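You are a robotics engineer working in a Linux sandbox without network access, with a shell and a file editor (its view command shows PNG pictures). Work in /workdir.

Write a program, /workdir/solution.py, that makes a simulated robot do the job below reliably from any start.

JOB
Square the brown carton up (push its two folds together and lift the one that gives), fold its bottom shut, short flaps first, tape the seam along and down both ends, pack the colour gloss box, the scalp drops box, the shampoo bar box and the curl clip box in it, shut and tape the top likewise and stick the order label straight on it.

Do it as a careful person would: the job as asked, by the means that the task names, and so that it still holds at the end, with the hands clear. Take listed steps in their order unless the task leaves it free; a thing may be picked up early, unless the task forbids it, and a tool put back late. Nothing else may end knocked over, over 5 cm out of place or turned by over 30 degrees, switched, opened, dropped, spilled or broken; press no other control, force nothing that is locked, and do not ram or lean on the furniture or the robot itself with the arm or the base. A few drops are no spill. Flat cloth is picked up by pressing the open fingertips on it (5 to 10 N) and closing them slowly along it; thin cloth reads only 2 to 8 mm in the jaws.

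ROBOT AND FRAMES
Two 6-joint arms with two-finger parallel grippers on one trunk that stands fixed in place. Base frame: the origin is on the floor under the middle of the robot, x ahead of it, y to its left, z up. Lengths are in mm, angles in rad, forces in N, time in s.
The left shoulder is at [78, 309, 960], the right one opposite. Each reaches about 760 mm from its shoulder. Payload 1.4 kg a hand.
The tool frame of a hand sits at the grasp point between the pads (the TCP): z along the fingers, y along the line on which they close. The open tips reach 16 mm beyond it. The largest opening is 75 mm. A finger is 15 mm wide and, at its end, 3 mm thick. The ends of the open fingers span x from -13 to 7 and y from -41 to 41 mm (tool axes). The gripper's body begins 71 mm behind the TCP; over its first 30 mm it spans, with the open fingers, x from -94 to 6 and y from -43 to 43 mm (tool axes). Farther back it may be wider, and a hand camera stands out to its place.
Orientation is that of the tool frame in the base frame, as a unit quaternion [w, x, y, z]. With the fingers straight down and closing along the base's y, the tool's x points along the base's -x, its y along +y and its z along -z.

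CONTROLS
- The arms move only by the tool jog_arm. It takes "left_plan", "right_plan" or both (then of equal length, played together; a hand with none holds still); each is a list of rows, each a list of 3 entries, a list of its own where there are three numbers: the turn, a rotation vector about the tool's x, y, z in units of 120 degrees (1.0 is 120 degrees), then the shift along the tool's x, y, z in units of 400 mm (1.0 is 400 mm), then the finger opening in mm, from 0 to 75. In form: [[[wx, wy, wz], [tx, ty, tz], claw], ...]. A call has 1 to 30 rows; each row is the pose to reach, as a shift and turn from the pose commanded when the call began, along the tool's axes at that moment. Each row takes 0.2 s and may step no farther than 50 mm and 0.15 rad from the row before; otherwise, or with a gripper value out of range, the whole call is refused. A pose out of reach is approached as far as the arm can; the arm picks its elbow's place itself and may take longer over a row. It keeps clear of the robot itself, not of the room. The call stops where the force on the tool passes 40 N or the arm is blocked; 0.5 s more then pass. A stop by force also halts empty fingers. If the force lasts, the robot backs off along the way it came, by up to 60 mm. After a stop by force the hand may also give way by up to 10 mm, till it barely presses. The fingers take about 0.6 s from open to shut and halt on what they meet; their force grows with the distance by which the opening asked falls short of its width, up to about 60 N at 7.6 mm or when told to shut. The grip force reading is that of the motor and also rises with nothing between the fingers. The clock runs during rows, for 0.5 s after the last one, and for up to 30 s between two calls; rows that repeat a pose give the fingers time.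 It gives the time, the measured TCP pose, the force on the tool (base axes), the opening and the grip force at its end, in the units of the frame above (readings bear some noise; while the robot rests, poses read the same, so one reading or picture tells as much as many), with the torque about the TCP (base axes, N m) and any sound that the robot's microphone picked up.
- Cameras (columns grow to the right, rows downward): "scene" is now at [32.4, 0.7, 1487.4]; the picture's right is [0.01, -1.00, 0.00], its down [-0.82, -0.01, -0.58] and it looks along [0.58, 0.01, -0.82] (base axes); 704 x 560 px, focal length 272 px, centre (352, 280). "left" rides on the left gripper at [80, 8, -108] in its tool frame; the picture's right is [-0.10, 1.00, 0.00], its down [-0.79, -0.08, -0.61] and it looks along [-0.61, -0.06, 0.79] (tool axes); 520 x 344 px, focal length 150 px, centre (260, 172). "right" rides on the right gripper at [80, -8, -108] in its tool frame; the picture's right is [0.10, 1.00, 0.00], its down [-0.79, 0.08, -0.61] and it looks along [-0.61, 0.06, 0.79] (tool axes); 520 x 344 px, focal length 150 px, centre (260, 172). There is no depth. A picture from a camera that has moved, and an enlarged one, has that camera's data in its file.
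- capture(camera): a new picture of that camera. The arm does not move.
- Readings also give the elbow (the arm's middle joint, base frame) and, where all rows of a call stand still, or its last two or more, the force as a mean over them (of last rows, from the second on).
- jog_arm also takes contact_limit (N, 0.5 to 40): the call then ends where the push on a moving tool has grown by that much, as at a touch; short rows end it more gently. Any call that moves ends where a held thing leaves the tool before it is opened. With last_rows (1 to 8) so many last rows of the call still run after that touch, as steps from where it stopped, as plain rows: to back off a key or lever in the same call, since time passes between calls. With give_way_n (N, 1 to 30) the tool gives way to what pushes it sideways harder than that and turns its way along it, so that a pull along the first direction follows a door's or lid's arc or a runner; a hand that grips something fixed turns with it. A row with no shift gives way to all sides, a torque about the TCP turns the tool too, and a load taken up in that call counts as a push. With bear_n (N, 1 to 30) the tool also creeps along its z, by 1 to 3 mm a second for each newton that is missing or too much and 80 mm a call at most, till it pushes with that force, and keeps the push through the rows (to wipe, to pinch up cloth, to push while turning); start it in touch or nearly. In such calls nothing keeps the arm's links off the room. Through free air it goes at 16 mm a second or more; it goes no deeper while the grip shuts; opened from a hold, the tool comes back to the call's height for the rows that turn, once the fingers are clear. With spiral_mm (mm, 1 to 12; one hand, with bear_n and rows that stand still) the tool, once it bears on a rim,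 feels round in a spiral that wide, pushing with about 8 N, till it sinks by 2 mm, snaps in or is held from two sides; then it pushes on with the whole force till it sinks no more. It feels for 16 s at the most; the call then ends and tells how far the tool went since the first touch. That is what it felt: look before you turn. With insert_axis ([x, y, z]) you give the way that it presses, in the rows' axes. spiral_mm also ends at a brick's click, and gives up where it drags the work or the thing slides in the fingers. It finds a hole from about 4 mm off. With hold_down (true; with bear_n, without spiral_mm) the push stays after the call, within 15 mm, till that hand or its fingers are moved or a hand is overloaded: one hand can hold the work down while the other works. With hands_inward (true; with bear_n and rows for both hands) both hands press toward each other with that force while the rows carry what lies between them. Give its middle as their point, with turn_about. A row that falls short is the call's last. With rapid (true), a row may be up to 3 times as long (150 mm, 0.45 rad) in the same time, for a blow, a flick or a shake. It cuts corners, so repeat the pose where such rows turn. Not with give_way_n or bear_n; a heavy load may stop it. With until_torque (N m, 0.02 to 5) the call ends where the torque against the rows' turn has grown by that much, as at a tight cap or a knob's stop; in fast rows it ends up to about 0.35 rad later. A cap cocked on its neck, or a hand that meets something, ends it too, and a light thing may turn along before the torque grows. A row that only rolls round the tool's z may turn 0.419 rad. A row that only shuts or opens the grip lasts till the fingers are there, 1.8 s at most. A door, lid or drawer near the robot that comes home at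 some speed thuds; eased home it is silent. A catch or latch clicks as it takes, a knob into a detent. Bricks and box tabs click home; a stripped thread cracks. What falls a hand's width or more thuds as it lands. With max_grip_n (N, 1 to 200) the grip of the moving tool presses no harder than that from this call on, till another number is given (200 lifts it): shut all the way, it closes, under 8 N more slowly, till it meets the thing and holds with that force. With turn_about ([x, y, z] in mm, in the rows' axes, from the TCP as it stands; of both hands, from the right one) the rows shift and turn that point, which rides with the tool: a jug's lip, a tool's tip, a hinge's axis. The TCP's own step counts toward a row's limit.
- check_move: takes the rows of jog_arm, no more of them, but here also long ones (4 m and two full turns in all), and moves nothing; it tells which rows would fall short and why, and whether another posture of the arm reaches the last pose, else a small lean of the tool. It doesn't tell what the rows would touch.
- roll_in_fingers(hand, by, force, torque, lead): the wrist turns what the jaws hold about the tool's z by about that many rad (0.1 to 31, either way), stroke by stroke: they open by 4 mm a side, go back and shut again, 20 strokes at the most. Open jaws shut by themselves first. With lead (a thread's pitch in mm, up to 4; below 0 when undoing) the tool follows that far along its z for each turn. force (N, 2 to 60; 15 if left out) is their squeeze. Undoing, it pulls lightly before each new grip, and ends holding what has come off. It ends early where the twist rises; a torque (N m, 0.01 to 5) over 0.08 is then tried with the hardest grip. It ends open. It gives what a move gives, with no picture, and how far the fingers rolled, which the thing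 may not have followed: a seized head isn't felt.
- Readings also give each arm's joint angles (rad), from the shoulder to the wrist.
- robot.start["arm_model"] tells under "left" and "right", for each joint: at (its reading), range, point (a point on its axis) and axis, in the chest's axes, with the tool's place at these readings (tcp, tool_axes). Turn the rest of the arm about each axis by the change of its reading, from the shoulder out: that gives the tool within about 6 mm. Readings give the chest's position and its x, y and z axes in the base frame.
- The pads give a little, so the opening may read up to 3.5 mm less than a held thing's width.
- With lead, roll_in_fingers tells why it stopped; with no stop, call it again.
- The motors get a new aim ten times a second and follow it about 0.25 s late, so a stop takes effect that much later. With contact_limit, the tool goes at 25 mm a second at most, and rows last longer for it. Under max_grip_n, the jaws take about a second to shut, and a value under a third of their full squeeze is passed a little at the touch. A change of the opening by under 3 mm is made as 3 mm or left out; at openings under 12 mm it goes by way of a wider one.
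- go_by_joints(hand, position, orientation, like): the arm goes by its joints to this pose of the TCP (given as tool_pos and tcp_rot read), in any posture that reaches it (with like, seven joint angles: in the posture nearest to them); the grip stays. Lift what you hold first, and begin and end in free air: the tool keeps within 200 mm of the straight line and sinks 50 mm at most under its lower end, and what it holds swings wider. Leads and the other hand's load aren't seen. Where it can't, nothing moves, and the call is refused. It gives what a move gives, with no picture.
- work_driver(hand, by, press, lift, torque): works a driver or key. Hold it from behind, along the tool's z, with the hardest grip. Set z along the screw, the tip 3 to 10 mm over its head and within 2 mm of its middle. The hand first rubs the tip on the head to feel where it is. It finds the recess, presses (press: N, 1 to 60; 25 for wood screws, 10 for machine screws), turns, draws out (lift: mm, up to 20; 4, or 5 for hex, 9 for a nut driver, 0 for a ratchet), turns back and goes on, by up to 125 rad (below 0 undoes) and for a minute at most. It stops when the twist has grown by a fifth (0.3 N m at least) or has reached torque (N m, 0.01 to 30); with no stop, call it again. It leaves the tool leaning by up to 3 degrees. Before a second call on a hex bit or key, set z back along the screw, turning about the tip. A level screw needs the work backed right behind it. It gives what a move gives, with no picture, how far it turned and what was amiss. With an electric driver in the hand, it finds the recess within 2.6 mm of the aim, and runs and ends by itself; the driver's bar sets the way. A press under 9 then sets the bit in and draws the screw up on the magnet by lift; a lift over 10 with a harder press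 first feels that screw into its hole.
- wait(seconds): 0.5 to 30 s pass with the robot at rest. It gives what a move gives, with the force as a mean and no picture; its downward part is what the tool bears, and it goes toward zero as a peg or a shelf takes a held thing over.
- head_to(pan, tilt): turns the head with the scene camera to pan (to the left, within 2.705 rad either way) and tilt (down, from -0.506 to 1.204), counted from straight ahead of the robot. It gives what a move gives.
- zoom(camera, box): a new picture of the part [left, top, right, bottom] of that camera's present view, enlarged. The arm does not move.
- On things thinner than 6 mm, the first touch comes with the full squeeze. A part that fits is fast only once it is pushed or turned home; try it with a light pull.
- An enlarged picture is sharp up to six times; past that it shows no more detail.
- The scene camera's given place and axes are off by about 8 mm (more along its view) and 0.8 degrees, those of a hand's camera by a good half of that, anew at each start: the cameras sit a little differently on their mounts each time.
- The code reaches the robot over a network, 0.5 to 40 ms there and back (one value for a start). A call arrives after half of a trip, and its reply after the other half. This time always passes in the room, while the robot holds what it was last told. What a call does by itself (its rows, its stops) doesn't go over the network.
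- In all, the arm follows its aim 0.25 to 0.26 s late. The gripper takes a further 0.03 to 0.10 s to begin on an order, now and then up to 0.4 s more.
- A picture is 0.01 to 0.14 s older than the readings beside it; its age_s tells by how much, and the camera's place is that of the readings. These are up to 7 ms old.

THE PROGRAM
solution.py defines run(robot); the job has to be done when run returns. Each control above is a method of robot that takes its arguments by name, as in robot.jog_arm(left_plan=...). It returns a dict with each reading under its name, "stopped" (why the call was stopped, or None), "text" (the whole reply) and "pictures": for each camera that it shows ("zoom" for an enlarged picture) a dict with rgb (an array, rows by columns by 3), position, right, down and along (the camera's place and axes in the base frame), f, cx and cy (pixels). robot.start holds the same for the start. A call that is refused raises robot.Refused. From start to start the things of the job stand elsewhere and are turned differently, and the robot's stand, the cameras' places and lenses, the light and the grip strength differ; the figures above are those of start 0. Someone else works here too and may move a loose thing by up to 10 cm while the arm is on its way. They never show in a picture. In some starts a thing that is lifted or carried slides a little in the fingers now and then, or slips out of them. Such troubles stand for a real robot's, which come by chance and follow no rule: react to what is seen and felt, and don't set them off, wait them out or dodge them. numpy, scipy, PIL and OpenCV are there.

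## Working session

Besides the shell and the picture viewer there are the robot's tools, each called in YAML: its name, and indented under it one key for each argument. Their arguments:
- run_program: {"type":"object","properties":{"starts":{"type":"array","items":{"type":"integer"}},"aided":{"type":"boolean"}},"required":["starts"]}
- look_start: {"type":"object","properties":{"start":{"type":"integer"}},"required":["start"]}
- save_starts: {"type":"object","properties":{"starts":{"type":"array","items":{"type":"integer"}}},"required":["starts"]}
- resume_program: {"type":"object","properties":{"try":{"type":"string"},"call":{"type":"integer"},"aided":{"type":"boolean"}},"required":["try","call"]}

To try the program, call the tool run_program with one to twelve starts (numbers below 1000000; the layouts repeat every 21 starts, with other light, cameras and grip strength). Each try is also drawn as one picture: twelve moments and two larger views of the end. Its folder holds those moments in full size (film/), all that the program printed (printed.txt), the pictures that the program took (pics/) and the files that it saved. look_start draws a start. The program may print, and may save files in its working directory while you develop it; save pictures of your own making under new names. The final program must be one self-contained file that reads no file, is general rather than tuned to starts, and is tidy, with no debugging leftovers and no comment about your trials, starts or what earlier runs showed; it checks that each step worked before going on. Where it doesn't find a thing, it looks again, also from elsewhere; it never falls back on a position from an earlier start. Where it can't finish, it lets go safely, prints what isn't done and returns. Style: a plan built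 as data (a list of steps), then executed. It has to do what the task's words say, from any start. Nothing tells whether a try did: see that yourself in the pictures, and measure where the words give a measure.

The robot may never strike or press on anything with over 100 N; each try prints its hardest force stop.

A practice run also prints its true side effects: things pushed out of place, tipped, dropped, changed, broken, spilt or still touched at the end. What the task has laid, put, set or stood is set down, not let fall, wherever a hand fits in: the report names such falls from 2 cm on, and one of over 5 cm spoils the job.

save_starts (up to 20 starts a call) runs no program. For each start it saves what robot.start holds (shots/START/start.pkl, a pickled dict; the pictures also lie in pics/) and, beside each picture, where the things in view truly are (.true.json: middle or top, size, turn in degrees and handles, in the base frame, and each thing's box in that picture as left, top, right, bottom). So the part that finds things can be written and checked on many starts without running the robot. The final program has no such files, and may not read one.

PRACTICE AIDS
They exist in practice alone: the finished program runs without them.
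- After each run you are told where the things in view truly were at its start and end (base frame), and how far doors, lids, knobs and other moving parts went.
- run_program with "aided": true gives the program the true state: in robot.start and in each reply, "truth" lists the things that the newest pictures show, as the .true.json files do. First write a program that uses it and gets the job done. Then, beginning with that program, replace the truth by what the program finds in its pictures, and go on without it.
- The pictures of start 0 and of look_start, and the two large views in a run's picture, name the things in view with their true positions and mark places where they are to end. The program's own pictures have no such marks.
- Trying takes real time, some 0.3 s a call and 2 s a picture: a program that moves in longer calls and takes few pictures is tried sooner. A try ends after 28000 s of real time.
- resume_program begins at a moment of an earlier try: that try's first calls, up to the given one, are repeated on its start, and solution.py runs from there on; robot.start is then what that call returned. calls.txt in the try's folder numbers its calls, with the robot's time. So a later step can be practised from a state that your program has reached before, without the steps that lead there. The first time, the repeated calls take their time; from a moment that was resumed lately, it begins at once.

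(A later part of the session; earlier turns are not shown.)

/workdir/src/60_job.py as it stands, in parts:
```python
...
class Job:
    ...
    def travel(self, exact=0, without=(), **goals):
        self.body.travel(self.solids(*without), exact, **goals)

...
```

resume_program:
  try: "057_start12"
  call: 383
  aided: true

```text
start 12: the program ran to its end; ended at 746 s after 10 calls; force stops 0; side effects: none; picture: runs/058_start12/film.png
truly, at the start (base frame, mm): brown carton middle [440.0, -145.0, 742.0], turned -90.0 degrees; colour gloss box middle [359.0, 245.0, 758.0], turned 14.0 degrees; brown carton inside top [398.0, -145.0, 818.0], turned -90.0 degrees; scalp drops box middle [491.0, 96.0, 758.0], turned 84.0 degrees; shampoo bar box middle [310.0, 81.0, 755.0], turned -53.0 degrees; curl clip box middle [533.0, 201.0, 752.0], turned -28.0 degrees; order label middle [590.0, 80.0, 815.0], turned -90.0 degrees; brown carton left bottom flap middle [358.0, -110.0, 748.0], turned to 0.0 degrees (shut 90.0, open 0.0); brown carton front bottom flap middle [354.0, -145.0, 742.0], turned to 0.0 degrees (shut 90.0, open 0.0); brown carton left wall middle [440.0, -110.0, 748.0], turned to 2.0 degrees (shut 90.0, open 0.0); brown carton back bottom flap middle [354.0, -295.0, 751.0], turned to 0.0 degrees (shut 90.0, open 0.0); brown carton left top flap middle [522.0, -110.0, 748.0], turned to 0.0 degrees (shut 90.0, open 0.0); brown carton front top flap middle [526.0, -145.0, 742.0], turned to 0.0 degrees (shut 90.0, open 0.0); brown carton back wall middle [440.0, -295.0, 751.0], turned to 178.0 degrees (shut 90.0, open 0.0); brown carton back top flap middle [526.0, -295.0, 751.0], turned to 0.0 degrees (shut 90.0, open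 0.0); label feeder middle [616.0, 80.0, 777.0], turned -90.0 degrees
truly, at the end (base frame, mm): brown carton middle [417.0, -89.0, 790.0], turned 87.0 degrees; colour gloss box middle [519.0, -70.0, 765.0], turned -178.0 degrees; shampoo bar box middle [310.0, 81.0, 755.0], turned -53.0 degrees; curl clip box middle [533.0, 201.0, 752.0], turned -28.0 degrees; order label middle [590.0, 80.0, 815.0], turned -90.0 degrees; brown carton right wall middle [499.0, 20.0, 790.0], turned to 89.2 degrees (shut 90.0, open 0.0); brown carton front top flap middle [416.0, -89.0, 876.0], turned to -1.4 degrees (shut 90.0, open 0.0); brown carton right top flap middle [499.0, 21.0, 872.0], turned to -1.0 degrees (shut 90.0, open 0.0); brown carton right bottom flap middle [498.0, -18.0, 746.0], turned to 89.8 degrees (shut 90.0, open 0.0); brown carton back bottom flap middle [533.0, -92.0, 742.0], turned to 90.1 degrees (shut 90.0, open 0.0); brown carton left bottom flap middle [490.0, -165.0, 746.0], turned to 89.8 degrees (shut 90.0, open 0.0); brown carton back wall middle [571.0, -94.0, 790.0], turned to 90.8 degrees (shut 90.0, open 0.0); label feeder middle [616.0, 80.0, 777.0], turned -90.0 degrees; brown carton back top flap middle [571.0, -94.0, 876.0], turned to 0.2 degrees (shut 90.0, open 0.0); brown carton left wall middle [489.0, -203.0, 790.0], turned to 89.2 degrees (shut 90.0, open 0.0); brown carton left top flap middle [489.0, -204.0, 872.0], turned to -1.5 degrees (shut 90.0, open 0.0)
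truly, parts that move: brown carton left bottom flap turns from 90 (shut) to 0 (open) degrees: 0 at the start, 0 to 89.8 on the way, 89.8 at the end; brown carton front bottom flap turns from 90 (shut) to 0 (open) degrees: 0 at the start, 0 to 0 on the way, 0 at the end; brown carton left wall turns from 90 (shut) to 0 (open) degrees: 2 at the start, 2 to 89.2 on the way, 89.2 at the end; brown carton back bottom flap turns from 90 (shut) to 0 (open) degrees: 0 at the start, 0 to 90.1 on the way, 90.1 at the end; brown carton left top flap turns from 90 (shut) to 0 (open) degrees: 0 at the start, -1.5 to 0 on the way, -1.5 at the end; brown carton front top flap turns from 90 (shut) to 0 (open) degrees: 0 at the start, -1.4 to 0 on the way, -1.4 at the end; brown carton back wall turns from 90 (shut) to 0 (open) degrees: 178 at the start, 90.8 to 178 on the way, 90.8 at the end; brown carton back top flap turns from 90 (shut) to 0 (open) degrees: 0 at the start, 0 to 0.2 on the way, 0.2 at the end
```

```bash
cd /workdir; cat $(ls -d runs/* | tail -1)/out.txt | cut -c1-700
```

```text
start t 730.0 cmd-q [ 0.5  4.9 -9.9  6.5  1.8 -0.2] e [-13.7   8.4  -5.8] fk [-0.  -0.2  0.2] 
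[[-0.7 -0.  -2.9 -0.  -1.8 -1.3]
 [ 0.   2.9  0.   3.1  0.   0. ]]
t: 730.8
left_tool_pos: [317.6, 324.5, 1005.3]
left_tcp_rot: [-0.031, -0.013, 0.999, -0.016]
left_force: [0.2, -1.9, -3.7]
left_torque: [-0.09, -0.13, 0.06]
left_width: 74.9
left_grasp_force: 0.1
left_joint angles: [-0.099, 0.18, 0.0, 1.543, 1.485, 1.545, -0.075]
left_elbow: [127.1, 307.0, 1220.0]
r
synced t 730.8 cmd-q [ 0.1  1.  -1.3  2.   1.1 -0.3] e [-0.6 -1.8 11.2] fk [-0.1  0.  -0.1] 
t: 731.5
left_tool_pos: [317.6, 324.5, 1005.4]
left_tcp_rot: [-0.031, -0.013, 0.999, -0.016]
left_force: [-0.6, -1.3, -4.7]
left_torque: [-0.1, -0.16, 0.07]
left_width: 74.9
left_grasp_force: 0.1
left_joint angles: [-0.099, 0.18, 0.0, 1.543, 1.485, 1.545, -0.075]
left_elbow: [127.1, 307.0, 1220.0]
r
synced t 731.5 cmd-q [ 0.1  0.9 -1.2  1.   1.  -0.3] e [-3.7  0.2 11.8] fk [-0.2  0.3  0.1] 
moved t 734.5 cmd-q [ 0.1  1.7 -1.9  1.6  1.1  0.8] e [-1.5  2.2 -0. ] fk [-0.2  0.4 -0.2] 
t: 734.5
left_tool_pos: [317.6, 324.7, 1005.7]
left_tcp_rot: [-0.031, -0.013, 0.999, -0.016]
left_force: [0.6, -1.8, -2.6]
left_torque: [-0.11, -0.14, 0.07]
left_width: 74.9
left_grasp_force: 0.0
left_joint angles: [-0.099, 0.178, 0.0, 1.541, 1.485, 1.545, -0.075]
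left_elbow: [127.1, 307.0, 1220.0]
right_tool_pos: [447.1, -297.7, 956.6]
right_tcp_rot: [0.02, 0.008, 1.0, 0.012]
right_force: [-11.4,
exact t 738.0 cmd-q [ 0.1  1.4 -1.3  1.2  1.1  0.5] e [ 1.5  2.  -1.4] fk [ 0.   0.2 -0.4] 
[[-0.4 -1.3 -1.3 -0.8 -1.  -0.5]
 [ 0.1  1.4  1.3  1.2  1.1  0.5]]
t: 738.7
left_tool_pos: [317.8, 324.9, 1006.1]
left_tcp_rot: [-0.03, -0.013, 0.999, -0.016]
left_force: [-0.1, -1.7, -4.1]
left_torque: [-0.09, -0.16, 0.1]
left_width: 74.9
left_grasp_force: 0.0
left_joint angles: [-0.101, 0.178, 0.0, 1.539, 1.487, 1.545, -0.075]
left_elbow: [126.1, 307.0, 1219.9]
r
synced t 738.7 cmd-q [ 0.1  1.4 -1.3  1.1  1.1  0.5] e [ 1.   2.  -1.3] fk [-0.3  0.2 -0.3] 
carry shampoo bar box right (0, 0, -1) [523.5 -56.7 798.8] 177 -0.74
CHECK {'stopped': None, 'text': 'every row is in reach', 'every row is in reach': '', 'truth': [{'name': 'brown carton', 'centre': [417.0, -89.0, 790.0], 'size': [220.0, 96.0, 4.0], 'yaw': 87.0, 'tilt': 90, 'foot_top_z': [742.0, 838.0]}, {'name': 'colour gloss box', 'centre': [519.0, -70.0, 765.0], 'size': [36.0, 125.0, 36.0], 'yaw': -178.0, 'tilt': 0, 'foot_top_z': [747.0, 783.0]}, {'name': 'brown carton inside', 'top': [494.0, -92.0, 748.0], 'size': [208.0, 138.0], 'yaw': 87.0}, {'name': 'shampoo bar box', 'centre': [310.0, 81.0, 755.0], 'size': [50.0, 70.0, 30.0], 'yaw': -53.0, 'tilt': 0, 'foot_top_z': [740.0, 770.0]}, {'name': 'curl clip box', 'centre': [533.0, 201.0, 752.0], 'size': [45
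JOG t: 745.7
left_tool_pos: [318.5, 325.1, 1006.9]
left_tcp_rot: [-0.029, -0.014, 0.999, -0.015]
left_force: [0.9, -1.3, -2.6]
left_torque: [-0.08, -0.15, 0.05]
left_width: 74.9
left_grasp_force: 0.0
left
there t 745.7 cmd-q [-0.1 -2.3  0.6 -1.   1.1  0.5] e [-5.3 -4.5 -9.9] fk [-0.   0.1 -0.3] 
== test done #393 t=745.7 cpu=0.9
```

```bash
cd /workdir
cat dev/cal.py dev/cal2.py dev/cal3.py dev/cal4.py; cat dev/x3.py; cat dev/fake.py
```

```text
exec(open('/workdir/dev/imp.py').read())
from s import *
import json,glob,time,pickle,os
from PIL import Image
def load(run):
    d=glob.glob(f'/workdir/runs/{run}*')[0]
    rows=[json.loads(l) for l in open(d+'/truth.jsonl')]
    fs=sorted(glob.glob(d+'/pics/*.png')); fs=[f for f in fs if not os.path.basename(f).startswith('000')]
    out=[]; k=0
    for r in rows:
        want='zoom' if r['call']=='zoom' else r['args']['camera']
        while not fs[k].endswith(want+'.png'): k+=1
        f=fs[k]; k+=1
        j=json.load(open(f[:-4]+'.json'))
        out.append(dict(name=os.path.basename(f)[:-4],cam=r['args']['camera'],rgb=np.array(Image.open(f).convert('RGB')),p=vec(*j['position']),R=np.column_stack([j['right'],j['down'],j['along']]),f=j['f'],c=vec(j['cx'],j['cy']),read=r['read'],truth=r['truth']))
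    return out
def features(P):
    g=cv2.cvtColor(P['rgb'],cv2.COLOR_RGB2GRAY); H,W=g.shape; f=P['f']
    mask=np.full((H,W),255,np.uint8)
    if P['cam']!='scene':
        cv2.fillPoly(mask,[np.array([[212,150],[228,150],[228,232],[294,232],[294,146],[312,146],[385,225],[392,275],[335,344],[190,344],[140,285],[140,225]])[:,:]*[1,1] if P['cam']=='left' else np.array([[212,150],[228,150],[228,232],[294,232],[294,146],[312,146],[385,225],[392,275],[335,344],[190,344],[140,285],[140,225]])*[-1,1]+[520,0]],0)
    F=f*(2.2 if P['cam']!='scene' else 1.0)
    def fwd(uv):
        d=np.column_stack([(uv-P['c'])/f,np.ones(len(uv))]); d/=np.linalg.norm(d,axis=1)[:,None]; return 2*F*d[:,:2]/(1+d[:,2:])
    ext=fwd(vec([0,0],[W,0],[0,H],[W,H],[W/2,0],[W/2,H],[0,H/2],[W,H/2])); lo=ext.min(0); size=(ext.max(0)-lo).astype(int)
    def rays(xy):
        s=(xy+lo)/(2*F); n=(s**2).sum(-1,keepdims=True); return np.concatenate([2*s,1-n],-1)/(1+n)
    d=rays(np.stack(np.meshgrid(np.arange(size[0]),np.arange(size[1])),-1).astype(float))
    uv=(d[...,:2]/d[...,2:]*f+P['c']-0.5).astype(np.float32)
    im=cv2.remap(g,uv,None,cv2.INTER_CUBIC); m=cv2.erode(cv2.remap(mask,uv,None,cv2.INTER_NEAREST),np.ones((9,9),np.uint8))
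    kp,de=cv2.SIFT_create(2500,contrastThreshold=0.025,enable_precise_upscale=True).detectAndCompute(im,m)
    de=np.sqrt(de/de.sum(1,keepdims=True))
    P['rays']=rays(np.array([k.pt for k in kp])); P['de']=de; P['size']=np.array([k.size for k in kp])/F
def epi(pa,ra,pb,rb):
    b=pb-pa; b=b/np.linalg.norm(b,axis=-1,keepdims=True); na=np.cross(b,ra); nb=np.cross(b,rb)
    return (na*rb).sum(-1)/np.sqrt((na**2).sum(-1)+(nb**2).sum(-1)+1e-4)
def match(A,B):
    S=A['de']@B['de'].T; i=np.arange(len(S)); j=S.argmax(1); best=S[i,j]; back=S.argmax(0); S[i,j]=-1; sec=S.max(1)
    ok=(back[j]==i)&(2-2*best<0.6*(2-2*sec))&(best>0.88)
    return i[ok],j[ok]
if __name__=='__main__':
    Ps=[P for P in load('031') if not P['name'].endswith('scene')]
    t=time.time()
    for P in Ps: features(P)
    print([len(P['de']) for P in Ps],time.time()-t)
    M=[]
    for a,A in enumerate(Ps):
        for b,B in enumerate(Ps[:a]):
            if norm(A['p']-B['p'])<60: continue
            i,j=match(A,B)
            e=epi(A['p'],A['rays'][i]@A['R'].T,B['p'],B['rays'][j]@B['R'].T); ok=np.abs(e)<0.13
            if ok.sum()>=8: M+= [(a,b,x,y) for x,y in zip(i[ok],j[ok])]
    M=np.array(M); print(len(M),time.time()-t); print([(P['name'],int(((M[:,0]==a)|(M[:,1]==a)).sum())) for a,P in enumerate(Ps)])
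    pickle.dump((Ps,M),open('/tmp/cal.pkl','wb'))
exec(open('/workdir/dev/cal.py').read().split("if __name__")[0])
from scipy import sparse
Ps,M=pickle.load(open('/tmp/cal.pkl','rb'))
a,b=M[:,0],M[:,1]
ra=np.array([Ps[k]['rays'][i] for k,i in zip(a,M[:,2])]); rb=np.array([Ps[k]['rays'][i] for k,i in zip(b,M[:,3])])
def solve(poses,n,prior,scales=(0.06,0.03,0.015,0.008,0.004,0.002,0.002,0.0015,0.0015,0.0015),x=None):
    x=np.zeros(n) if x is None else x
    for sc in scales:
        p,R=poses(x)
        G=np.zeros((len(p),6,n))
        for k in range(n):
            d=np.zeros(n); d[k]=1e-4; p2,R2=poses(x+d)
            G[:,:3,k]=(p2-p)/1e-4; G[:,3:,k]=Rotation.from_matrix(R2@R.transpose(0,2,1)).as_rotvec()/1e-4
        wa=np.einsum('nij,nj->ni',R[a],ra); wb=np.einsum('nij,nj->ni',R[b],rb)
        e=epi(p[a],wa,p[b],wb); J=np.zeros((len(e),12))
        for k,ax in enumerate(np.eye(3)):
            J[:,k]=(epi(p[a]+1e-3*ax,wa,p[b],wb)-e)/1e-3; J[:,6+k]=-J[:,k]
            J[:,3+k]=(epi(p[a],wa+1e-6*np.cross(ax,wa),p[b],wb)-e)/1e-6
            J[:,9+k]=(epi(p[a],wa,p[b],wb+1e-6*np.cross(ax,wb))-e)/1e-6
        w=1/(1+(e/sc)**2)/sc/3
        cols=np.concatenate([6*a[:,None]+np.arange(6),6*b[:,None]+np.arange(6)],1)
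        Js=sparse.csr_matrix(((J*w[:,None]).ravel(),cols.ravel(),np.arange(0,12*len(e)+1,12)),shape=(len(e),6*len(p)))
        G=G.reshape(-1,n); H=G.T@(Js.T@Js).toarray()@G+np.diag(prior**-2.); g=G.T@(Js.T@(e*w))+x/prior**2
        x=x-np.linalg.solve(H,g)
    print('median |e| mrad',np.median(np.abs(e))*1000,'inl',(np.abs(e)<0.003).mean())
    return x,np.sqrt(np.diag(np.linalg.inv(H)))
def rv(v): return Rotation.from_rotvec(v).as_matrix()
p0=np.array([P['p'] for P in Ps]); R0=np.array([P['R'] for P in Ps])
Q=[np.delete(P['read'][P['cam']+'_joint angles'],2) if P['cam']!='scene' else None for P in Ps]
def free(x):
    x=x.reshape(-1,6); return p0+x[:,:3],rv(x[:,3:])@R0
if __name__=='__main__':
    x,sd=solve(free,6*len(Ps),np.tile([15,15,15,.06,.06,.06],len(Ps)))
    pickle.dump(free(x),open('/tmp/free.pkl','wb'))
    for P,v,s in zip(Ps,x.reshape(-1,6),sd.reshape(-1,6)): print(P['name'],v[:3],np.degrees(v[3:]))
exec(open("/workdir/dev/cal2.py").read().split("\nif __name__")[0])
import sys
pf,Rf=pickle.load(open('/tmp/free.pkl','rb'))
wa=np.einsum('nij,nj->ni',Rf[a],ra); wb=np.einsum('nij,nj->ni',Rf[b],rb)
ok=np.abs(epi(pf[a],wa,pf[b],wb))<0.006; ok&=np.random.default_rng(0).random(len(ok))<0.5
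a,b,ra,rb=a[ok],b[ok],ra[ok],rb[ok]
cams=np.array([('left','right','scene').index(P['cam']) for P in Ps])
MASS=[(1,2,0.5,1.3),(2,3,0.5,1.0),(3,4,0.5,0.45),(4,None,0.4,0.75)]
def gravity(hand,q):
    tcp,R,pts,ax=chain(hand,q); tau=np.zeros(6)
    for j,(c,m,first) in enumerate((((pts[1]+pts[2])/2,1.3,1),((pts[2]+pts[3])/2,1.0,2),((pts[3]+pts[4])/2,0.45,3),(tcp+R@vec(-40,0,-110),0.75,5))):
        for k in range(first+1): tau[k]+=ax[k]@np.cross((c-pts[k])/1000,-9.81*m*EZ)
    return tau
TAU=[None if q is None else gravity(P['cam'],q) for P,q in zip(Ps,Q)]
def fit(terms):
    spec={}
    for h in SIDE:
        spec[h+' off']=np.full(6,.04); spec[h+' mount']=vec(3,3,3,.006,.006,.006)
        if 'gain' in terms: spec[h+' gain']=np.full(6,.02)
        if 'sag' in terms: spec[h+' sag']=np.full(6,.02)
        if 'play' in terms: spec[h+' play']=np.full(6,.01)
        if 'base' in terms: spec[h+' base']=vec(3,3,3,.01,.01,.01)
        if 'tool' in terms: spec[h+' tool']=np.full(3,.05)
    spec['scene']=vec(6,6,8,.012,.012,.012)
    if 'lens' in terms:
        for c in range(3): spec[f'lens{c}']=vec(.02,.01,.01,.02)
    prior=np.concatenate(list(spec.values())); cut=np.cumsum([len(v) for v in spec.values()])[:-1]
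    def poses(X):
        p,R=p0.copy(),R0.copy()
        for k,P in enumerate(Ps):
            h=P['cam']
            if h=='scene': p[k]+=R0[k]@X[h][:3]; R[k]=R0[k]@rv(X[h][3:]); continue
            t,T=chain(h,Q[k])[:2]; q=Q[k]+X[h+' off']
            if 'gain' in terms: q=q+X[h+' gain']*(Q[k]-vec(0,.5,1.5,0,1.57,0))
            if 'sag' in terms: q=q+X[h+' sag']*TAU[k]
            if 'play' in terms: q=q+X[h+' play']*np.tanh(TAU[k]/0.05)
            t2,T2=chain(h,q)[:2]
            if 'tool' in terms: T2=T2@rv(X[h+' tool'])
            if 'base' in terms: B=rv(X[h+' base'][3:]); t2=shoulder_of(h)+B@(t2-shoulder_of(h))+X[h+' base'][:3]; T2=B@T2
            p[k]=t2+T2@(T.T@(p0[k]-t)+X[h+' mount'][:3]); R[k]=T2@rv(X[h+' mount'][3:])@T.T@R0[k]
        return p,R
    def res(x):
        X=dict(zip(spec,np.split(x,cut))); p,R=poses(X); w=[]
        for idx,r in ((a,ra),(b,rb)):
            if 'lens' in terms:
                L=np.array([X[f'lens{c}'] for c in range(3)])[cams[idx]]; u=r[:,:2]/r[:,2:]
                u=u*(1+L[:,:1]+L[:,3:]*(u**2).sum(1,keepdims=True))+L[:,1:3]; r=np.column_stack([u,np.ones(len(u))]); r/=np.linalg.norm(r,axis=1)[:,None]
            w.append(np.einsum('nij,nj->ni',R[idx],r))
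        return epi(p[a],w[0],p[b],w[1])
    x=np.zeros(len(prior))
    for sc in (.05,.02,.01,.005,.003,.003,.002):
        e=res(x); J=np.column_stack([(res(x+d*1e-3)-e)/1e-3 for d in np.diag(prior)]); w=1/np.sqrt(1+(e/sc)**2)/sc/4
        J*=w[:,None]; x-=prior*np.linalg.solve(J.T@J+np.eye(len(x)),J.T@(e*w)+x/prior)
    X=dict(zip(spec,np.split(x,cut))); p,R=poses(X)
    d=(p-pf)[cams<2]; r=np.degrees(Rotation.from_matrix(R@Rf.transpose(0,2,1)).as_rotvec())[cams<2]
    print(terms,'median mrad %.2f'%(np.median(np.abs(res(x)))*1000),'vs free: sd',d.std(0),r.std(0).round(2).tolist())
    return X
for t in sys.argv[1:]:
    X=fit(t.strip('!').split(','))
    if t.endswith('!'):
        for k,v in X.items(): print('  ',k,(np.r_[v[:3],np.degrees(v[3:])] if k.endswith(('mount','scene','base')) else v*100 if 'lens' in k or 'gain' in k else np.degrees(v)).round(2).tolist())
exec(open("/workdir/dev/cal2.py").read().split("\nif __name__")[0])
src=open('/workdir/dev/cal3.py').read(); exec(src[src.index('def gravity'):src.index('def fit')])
import sys
pf,Rf=pickle.load(open('/tmp/free.pkl','rb'))
def fit(hand,terms,show=False):
    ks=[k for k,P in enumerate(Ps) if P['cam']==hand]
    spec=dict(off=np.full(6,.05),mount=vec(3,3,3,.006,.006,.006),base=vec(20,20,20,.03,.03,.03,.03))
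    for t in terms: spec[t]=np.full(6,.03) if t!='shift' else np.full(3,10.)
    prior=np.concatenate(list(spec.values())); cut=np.cumsum([len(v) for v in spec.values()])[:-1]
    def res(x,raw=False):
        X=dict(zip(spec,np.split(x*prior,cut))); out=[]
        for k in ks:
            t,T=chain(hand,Q[k])[:2]; q=Q[k]+X['off']; q0=Q[k]-vec(0,.5,1.5,0,1.57,0)
            F=dict(gain=q0,sag=TAU[k],play=np.tanh(TAU[k]/0.05),sin=np.sin(q0),cos=np.cos(q0)-1,sin2=np.sin(2*q0),cos2=np.cos(2*q0),dirn=np.sign(Q[k]-Q[k-1]) if Q[k-1] is not None else 0*q)
            for n in terms:
                if n in F: q=q+X[n]*F[n]
            t2,T2=chain(hand,q)[:2]
            p=t2+T2@(T.T@(p0[k]-t)+X['mount'][:3]); R=T2@rv(X['mount'][3:])@T.T@R0[k]
            B=rv(X['base'][3:6]); p=shoulder_of(hand)+B@(p-shoulder_of(hand))*(1+X['base'][6])+X['base'][:3]; R=B@R
            out.append(np.r_[p-pf[k],np.degrees(rotvec(R@Rf[k].T))*10])
        return np.array(out) if raw else np.r_[np.ravel(out),x]
    s=optimize.least_squares(res,np.zeros(len(prior)),loss='soft_l1',f_scale=1.5); r=res(s.x,True)
    print(hand,terms,'cost %.0f'%s.cost,'rms mm',np.sqrt((r[:,:3]**2).mean(0)),'0.1deg',np.sqrt((r[:,3:]**2).mean(0)))
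    if show:
        for k,v in zip(spec,np.split(s.x*prior,cut)): print('  ',k,(np.r_[v[:3],np.degrees(v[3:])] if k in('mount','base') else np.degrees(v)).round(2).tolist())
for hand in SIDE:
    for t in sys.argv[1:]: fit(hand,[x for x in t.strip('!').split(',') if x],t.endswith('!'))
def gather(job):
    robot=job.body.robot; body=job.body
    park={'left':Way(vec(150,600,980),rot(EZ,60)@DOWN,OPEN),'right':Way(vec(150,-600,980),rot(EZ,-60)@DOWN,OPEN)}
    job.travel(**park)
    for pan,tilt in ((0,0.95),(-0.45,0.8),(-0.2,0.95)):
        body.take(robot.head_to(pan=pan,tilt=tilt)); job._scene=None
        peek(job,vec(540,-150,760),900)
    peek(job,vec(450,130,760),500); peek(job,vec(680,-220,850),560); peek(job,vec(440,-220,750),500)
    rng=np.random.default_rng(1)
    for hand in SIDE:
        arm=body.arms[hand]; qs=[]
        while len(qs)<26:
            q=rng.uniform(np.maximum(LOW,[-1,-1,0,-2,0,-3])+0.15,np.minimum(HIGH,1.4*np.ones(6)+[0,0,3,3,3,3])-0.15)
            p,R=chain(hand,q)[:2]
            if not(200<p[0]<600 and -350<p[1]*SIDE[hand]<450 and 790<p[2]<1080): continue
            cam=p+R@vec(80,8*SIDE[hand],-108); look=R@vec(-0.61,-0.06*SIDE[hand],0.79)
            if look@unit(vec(560,-100,790)-cam)<cos(32): continue
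            if gaps(arm.spheres(q,75),job.solids()).min()<45: continue
            qs.append(q)
        while qs:
            k=int(np.argmin([np.abs(q-arm.q).max() for q in qs])); q=qs.pop(k)
            try: job.travel(**{hand:Way(*chain(hand,q)[:2],OPEN)})
            except Failed as e: log('skip',e); continue
            body.wait(0.6)
            robot.capture(camera=hand)
        job.travel(**{hand:park[hand]})
STEPS=[('survey',true_survey),('gather',gather)]
"""Dry run of solution.py on a perfect, empty robot: checks plans and reach without the simulator."""
import sys, pickle, os, json, numpy as np
from scipy.spatial.transform import Rotation
os.makedirs('/tmp/fake', exist_ok=True); os.chdir('/tmp/fake')
if os.path.exists('out.txt'): os.remove('out.txt')
G = {'__name__': 'solution'}
import types; M = types.ModuleType('solution'); sys.modules['solution'] = M; G = M.__dict__
exec(compile(open('/workdir/solution.py').read(), 'solution.py', 'exec'), G)
class Fake:
    class Refused(Exception): pass
    def __init__(s, k):
        s.start = pickle.load(open(f'/workdir/shots/{k}/start.pkl', 'rb')); s.t = 0
        d = json.load(open(f'/workdir/shots/{k}/pics/000_scene.true.json')); s.start['truth'] = d if isinstance(d, list) else d['things']
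    def reply(s):
        b = s.body; out = dict(t=round(s.t, 1), stopped=None, text='')
        for h, a in b.arms.items():
            q = np.clip(a.solve(a.goal) - a.zero, G['LOW'], G['HIGH']); p, R = G['chain'](h, q)[:2]; x, y, z, w = Rotation.from_matrix(R).as_quat()
            out.update({h + '_tool_pos': p, h + '_tcp_rot': [w, x, y, z], h + '_joint angles': np.insert(q, 2, 0), h + '_width': s.width(a), h + '_force': [0, 0, 0]})
        return out
    def width(s, a):
        if a.goal.grip: a.had = None; return a.goal.grip
        if getattr(a, 'had', None): return a.had
        if a.width > 30:
            for n, t in s.job.things.items():
                if n in G['BOXES'] and np.linalg.norm(t.centre - a.goal.p) < 55: a.had = t.size[0]; return a.had
            if np.linalg.norm(s.job.gun.centre - a.goal.p) < 80: a.had = 21.8; return 21.8
        return 21.8 if a.load.weight > 4 else 0.0
    def jog_arm(s, **k): s.t += 0.5 + 0.2 * len(k.get('left_plan') or k.get('right_plan')); return s.reply()
    def wait(s, seconds): s.t += seconds; return s.reply()
    def head_to(s, **k): s.t += 1; return s.reply()
    def zoom(s, **k): return dict(truth=s.start['truth'])
    def capture(s, camera): return dict(truth=s.start['truth'], pictures=s.start['pictures'])
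f = Fake(int(sys.argv[1]) if len(sys.argv) > 1 else 12)
_play = G['Body'].play
def play(self, *a, **k): f.body = self; return _play(self, *a, **k)
G['Body'].play = play
_init = G['Body'].__init__
def init(self, r): _init(self, r); f.body = self
G['Body'].__init__ = init
_jinit = G['Job'].__init__
def jinit(self, r): f.job = self; _jinit(self, r)
G['Job'].__init__ = jinit
_thaw = G['thaw']
def thaw(o):
    x = _thaw(o)
    if isinstance(x, G['Body']): f.body = x
    if isinstance(x, G['Job']): f.job = x
    return x
G['thaw'] = thaw
G['see_box'] = G['see_held'] = G['see_gun'] = lambda *a, **k: None
G['peek'] = lambda *a, **k: None
G['see'] = lambda job, *a, **k: job.carton
G['Arm'].learn = lambda *a: None
G['run'](f)
print(open('out.txt').read())
```

```bash
cd /workdir; ls /tmp/cal.pkl /tmp/free.pkl; time python3 dev/cal4.py ',' 'sag!' 'sag,play!' 2>&1 | tail -30; python3 dev/layouts.py 2>&1 | tail -25
```

```text
/tmp/cal.pkl
/tmp/free.pkl
left [] cost 114 rms mm [1.4 0.8 0.6] 0.1deg [2.  2.  1.9]
left ['sag'] cost 84 rms mm [1.4 0.8 0.5] 0.1deg [1.5 1.4 1.5]
   off [0.92, -0.29, -0.09, -4.67, 1.62, -0.63]
   mount [-1.14, -0.19, 5.13, 0.53, 0.42, 0.01]
   base [-16.86, 8.58, 5.98, 0.08, 0.51, -0.33, 0.79]
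   sag [0.0, 0.04, 0.05, 0.43, 0.91, 1.26]
left ['sag', 'play'] cost 76 rms mm [1.4 0.8 0.5] 0.1deg [1.4 1.1 1.5]
   off [0.93, -0.47, -0.07, -4.65, 1.63, -0.63]
   mount [-1.15, -0.18, 5.19, 0.55, 0.42, 0.01]
   base [-16.83, 8.63, 6.1, 0.09, 0.51, -0.33, 0.79]
   sag [0.0, 0.03, 0.06, 0.47, 1.21, 0.1]
   play [-0.0, 0.24, -0.02, -0.07, -0.08, 0.11]
right [] cost 86 rms mm [0.7 0.9 0.6] 0.1deg [1.7 1.5 2. ]
right ['sag'] cost 56 rms mm [0.5 0.8 0.2] 0.1deg [0.9 0.8 2. ]
   off [-0.12, 0.56, -0.11, 2.07, 1.4, -0.84]
   mount [-0.5, 1.79, 2.86, 0.02, 0.11, -0.06]
   base [4.38, 1.1, 0.85, 0.37, -0.23, -0.04, 0.77]
   sag [0.0, 0.04, 0.03, 0.51, 1.11, 3.17]
right ['sag', 'play'] cost 49 rms mm [0.5 0.8 0.3] 0.1deg [0.7 0.6 2. ]
   off [-0.14, 0.53, -0.11, 2.05, 1.39, -0.9]
   mount [-0.42, 1.76, 2.79, 0.04, 0.12, -0.06]
   base [4.59, 1.3, 0.71, 0.39, -0.25, -0.05, 0.75]
   sag [0.0, 0.05, 0.03, 0.4, 0.8, -0.06]
   play [-0.0, -0.0, -0.04, 0.17, 0.09, 0.26]
real	0m15.054s
user	0m12.614s
sys	0m0.323s
```

```bash
cd /workdir; cat dev/layouts.py; ls v | head -40
```

```text
import json,glob,numpy as np,cv2
W=np.full((4*300,5*330,3),255,np.uint8)
for k in range(20):
    T={}
    for f in glob.glob(f'/workdir/shots/{k}/pics/*.true.json'):
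        d=json.load(open(f))
        for t in (d if isinstance(d,list) else d['things']): T[t['name']]=t
    ox,oy=(k%5)*330,(k//5)*300
    def px(p): return (int(ox+(420-p[1])*0.27),int(oy+290-(p[0]-100)*0.3))
    def poly(c,yaw,pts,col):
        a=np.radians(yaw); R=np.array([[np.cos(a),-np.sin(a)],[np.sin(a),np.cos(a)]])
        cv2.polylines(W,[np.array([px(np.array(c[:2])+R@p) for p in pts])],True,col,1,cv2.LINE_AA)
    def rect(x0,x1,y0,y1): return [(x0,y0),(x1,y0),(x1,y1),(x0,y1)]
    for n,t in T.items():
        if 'size' not in t or 'centre' not in t: continue
        s=t['size']
        if n=='brown carton': poly(t['centre'],t['yaw'],rect(-110,260,-124,124),(0,100,200)); poly(t['centre'],t['yaw'],rect(-110,260,-48,48),(0,100,200))
        elif n=='red tape gun':
            poly(t['centre'],t['yaw'],rect(-153,-25,-28,-6),(0,0,255)); poly(t['centre'],t['yaw'],[(36+53.5*np.cos(a),9+53.5*np.sin(a)) for a in np.arange(0,6.3,.4)],(0,0,255)); poly(t['centre'],t['yaw'],rect(90,153,-62,-20),(0,0,255))
        elif n=='order label': poly(t['centre'],t['yaw'],rect(-60,60,-33,85),(0,0,0))
        elif n!='label feeder': poly(t['centre'],t['yaw'],rect(-s[0]/2,s[0]/2,-s[1]/2,s[1]/2),(200,0,0))
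    for y in (300,-300): cv2.circle(W,px((100,y)),4,(0,0,0),-1)
    for x in (300,500,700): cv2.line(W,px((x,400)),px((x,380)),(0,0,0)); 
    cv2.putText(W,str(k),(ox+5,oy+20),0,0.6,(0,0,0)); cv2.rectangle(W,(ox,oy),(ox+330,oy+300),(180,180,180))
cv2.imwrite('/workdir/v/lay.png',W)
34.png
36.png
a.png
b.png
g1.py
lay.png
ov0.png
ov12.png
ov18.png
ov6.png
r1.py
```

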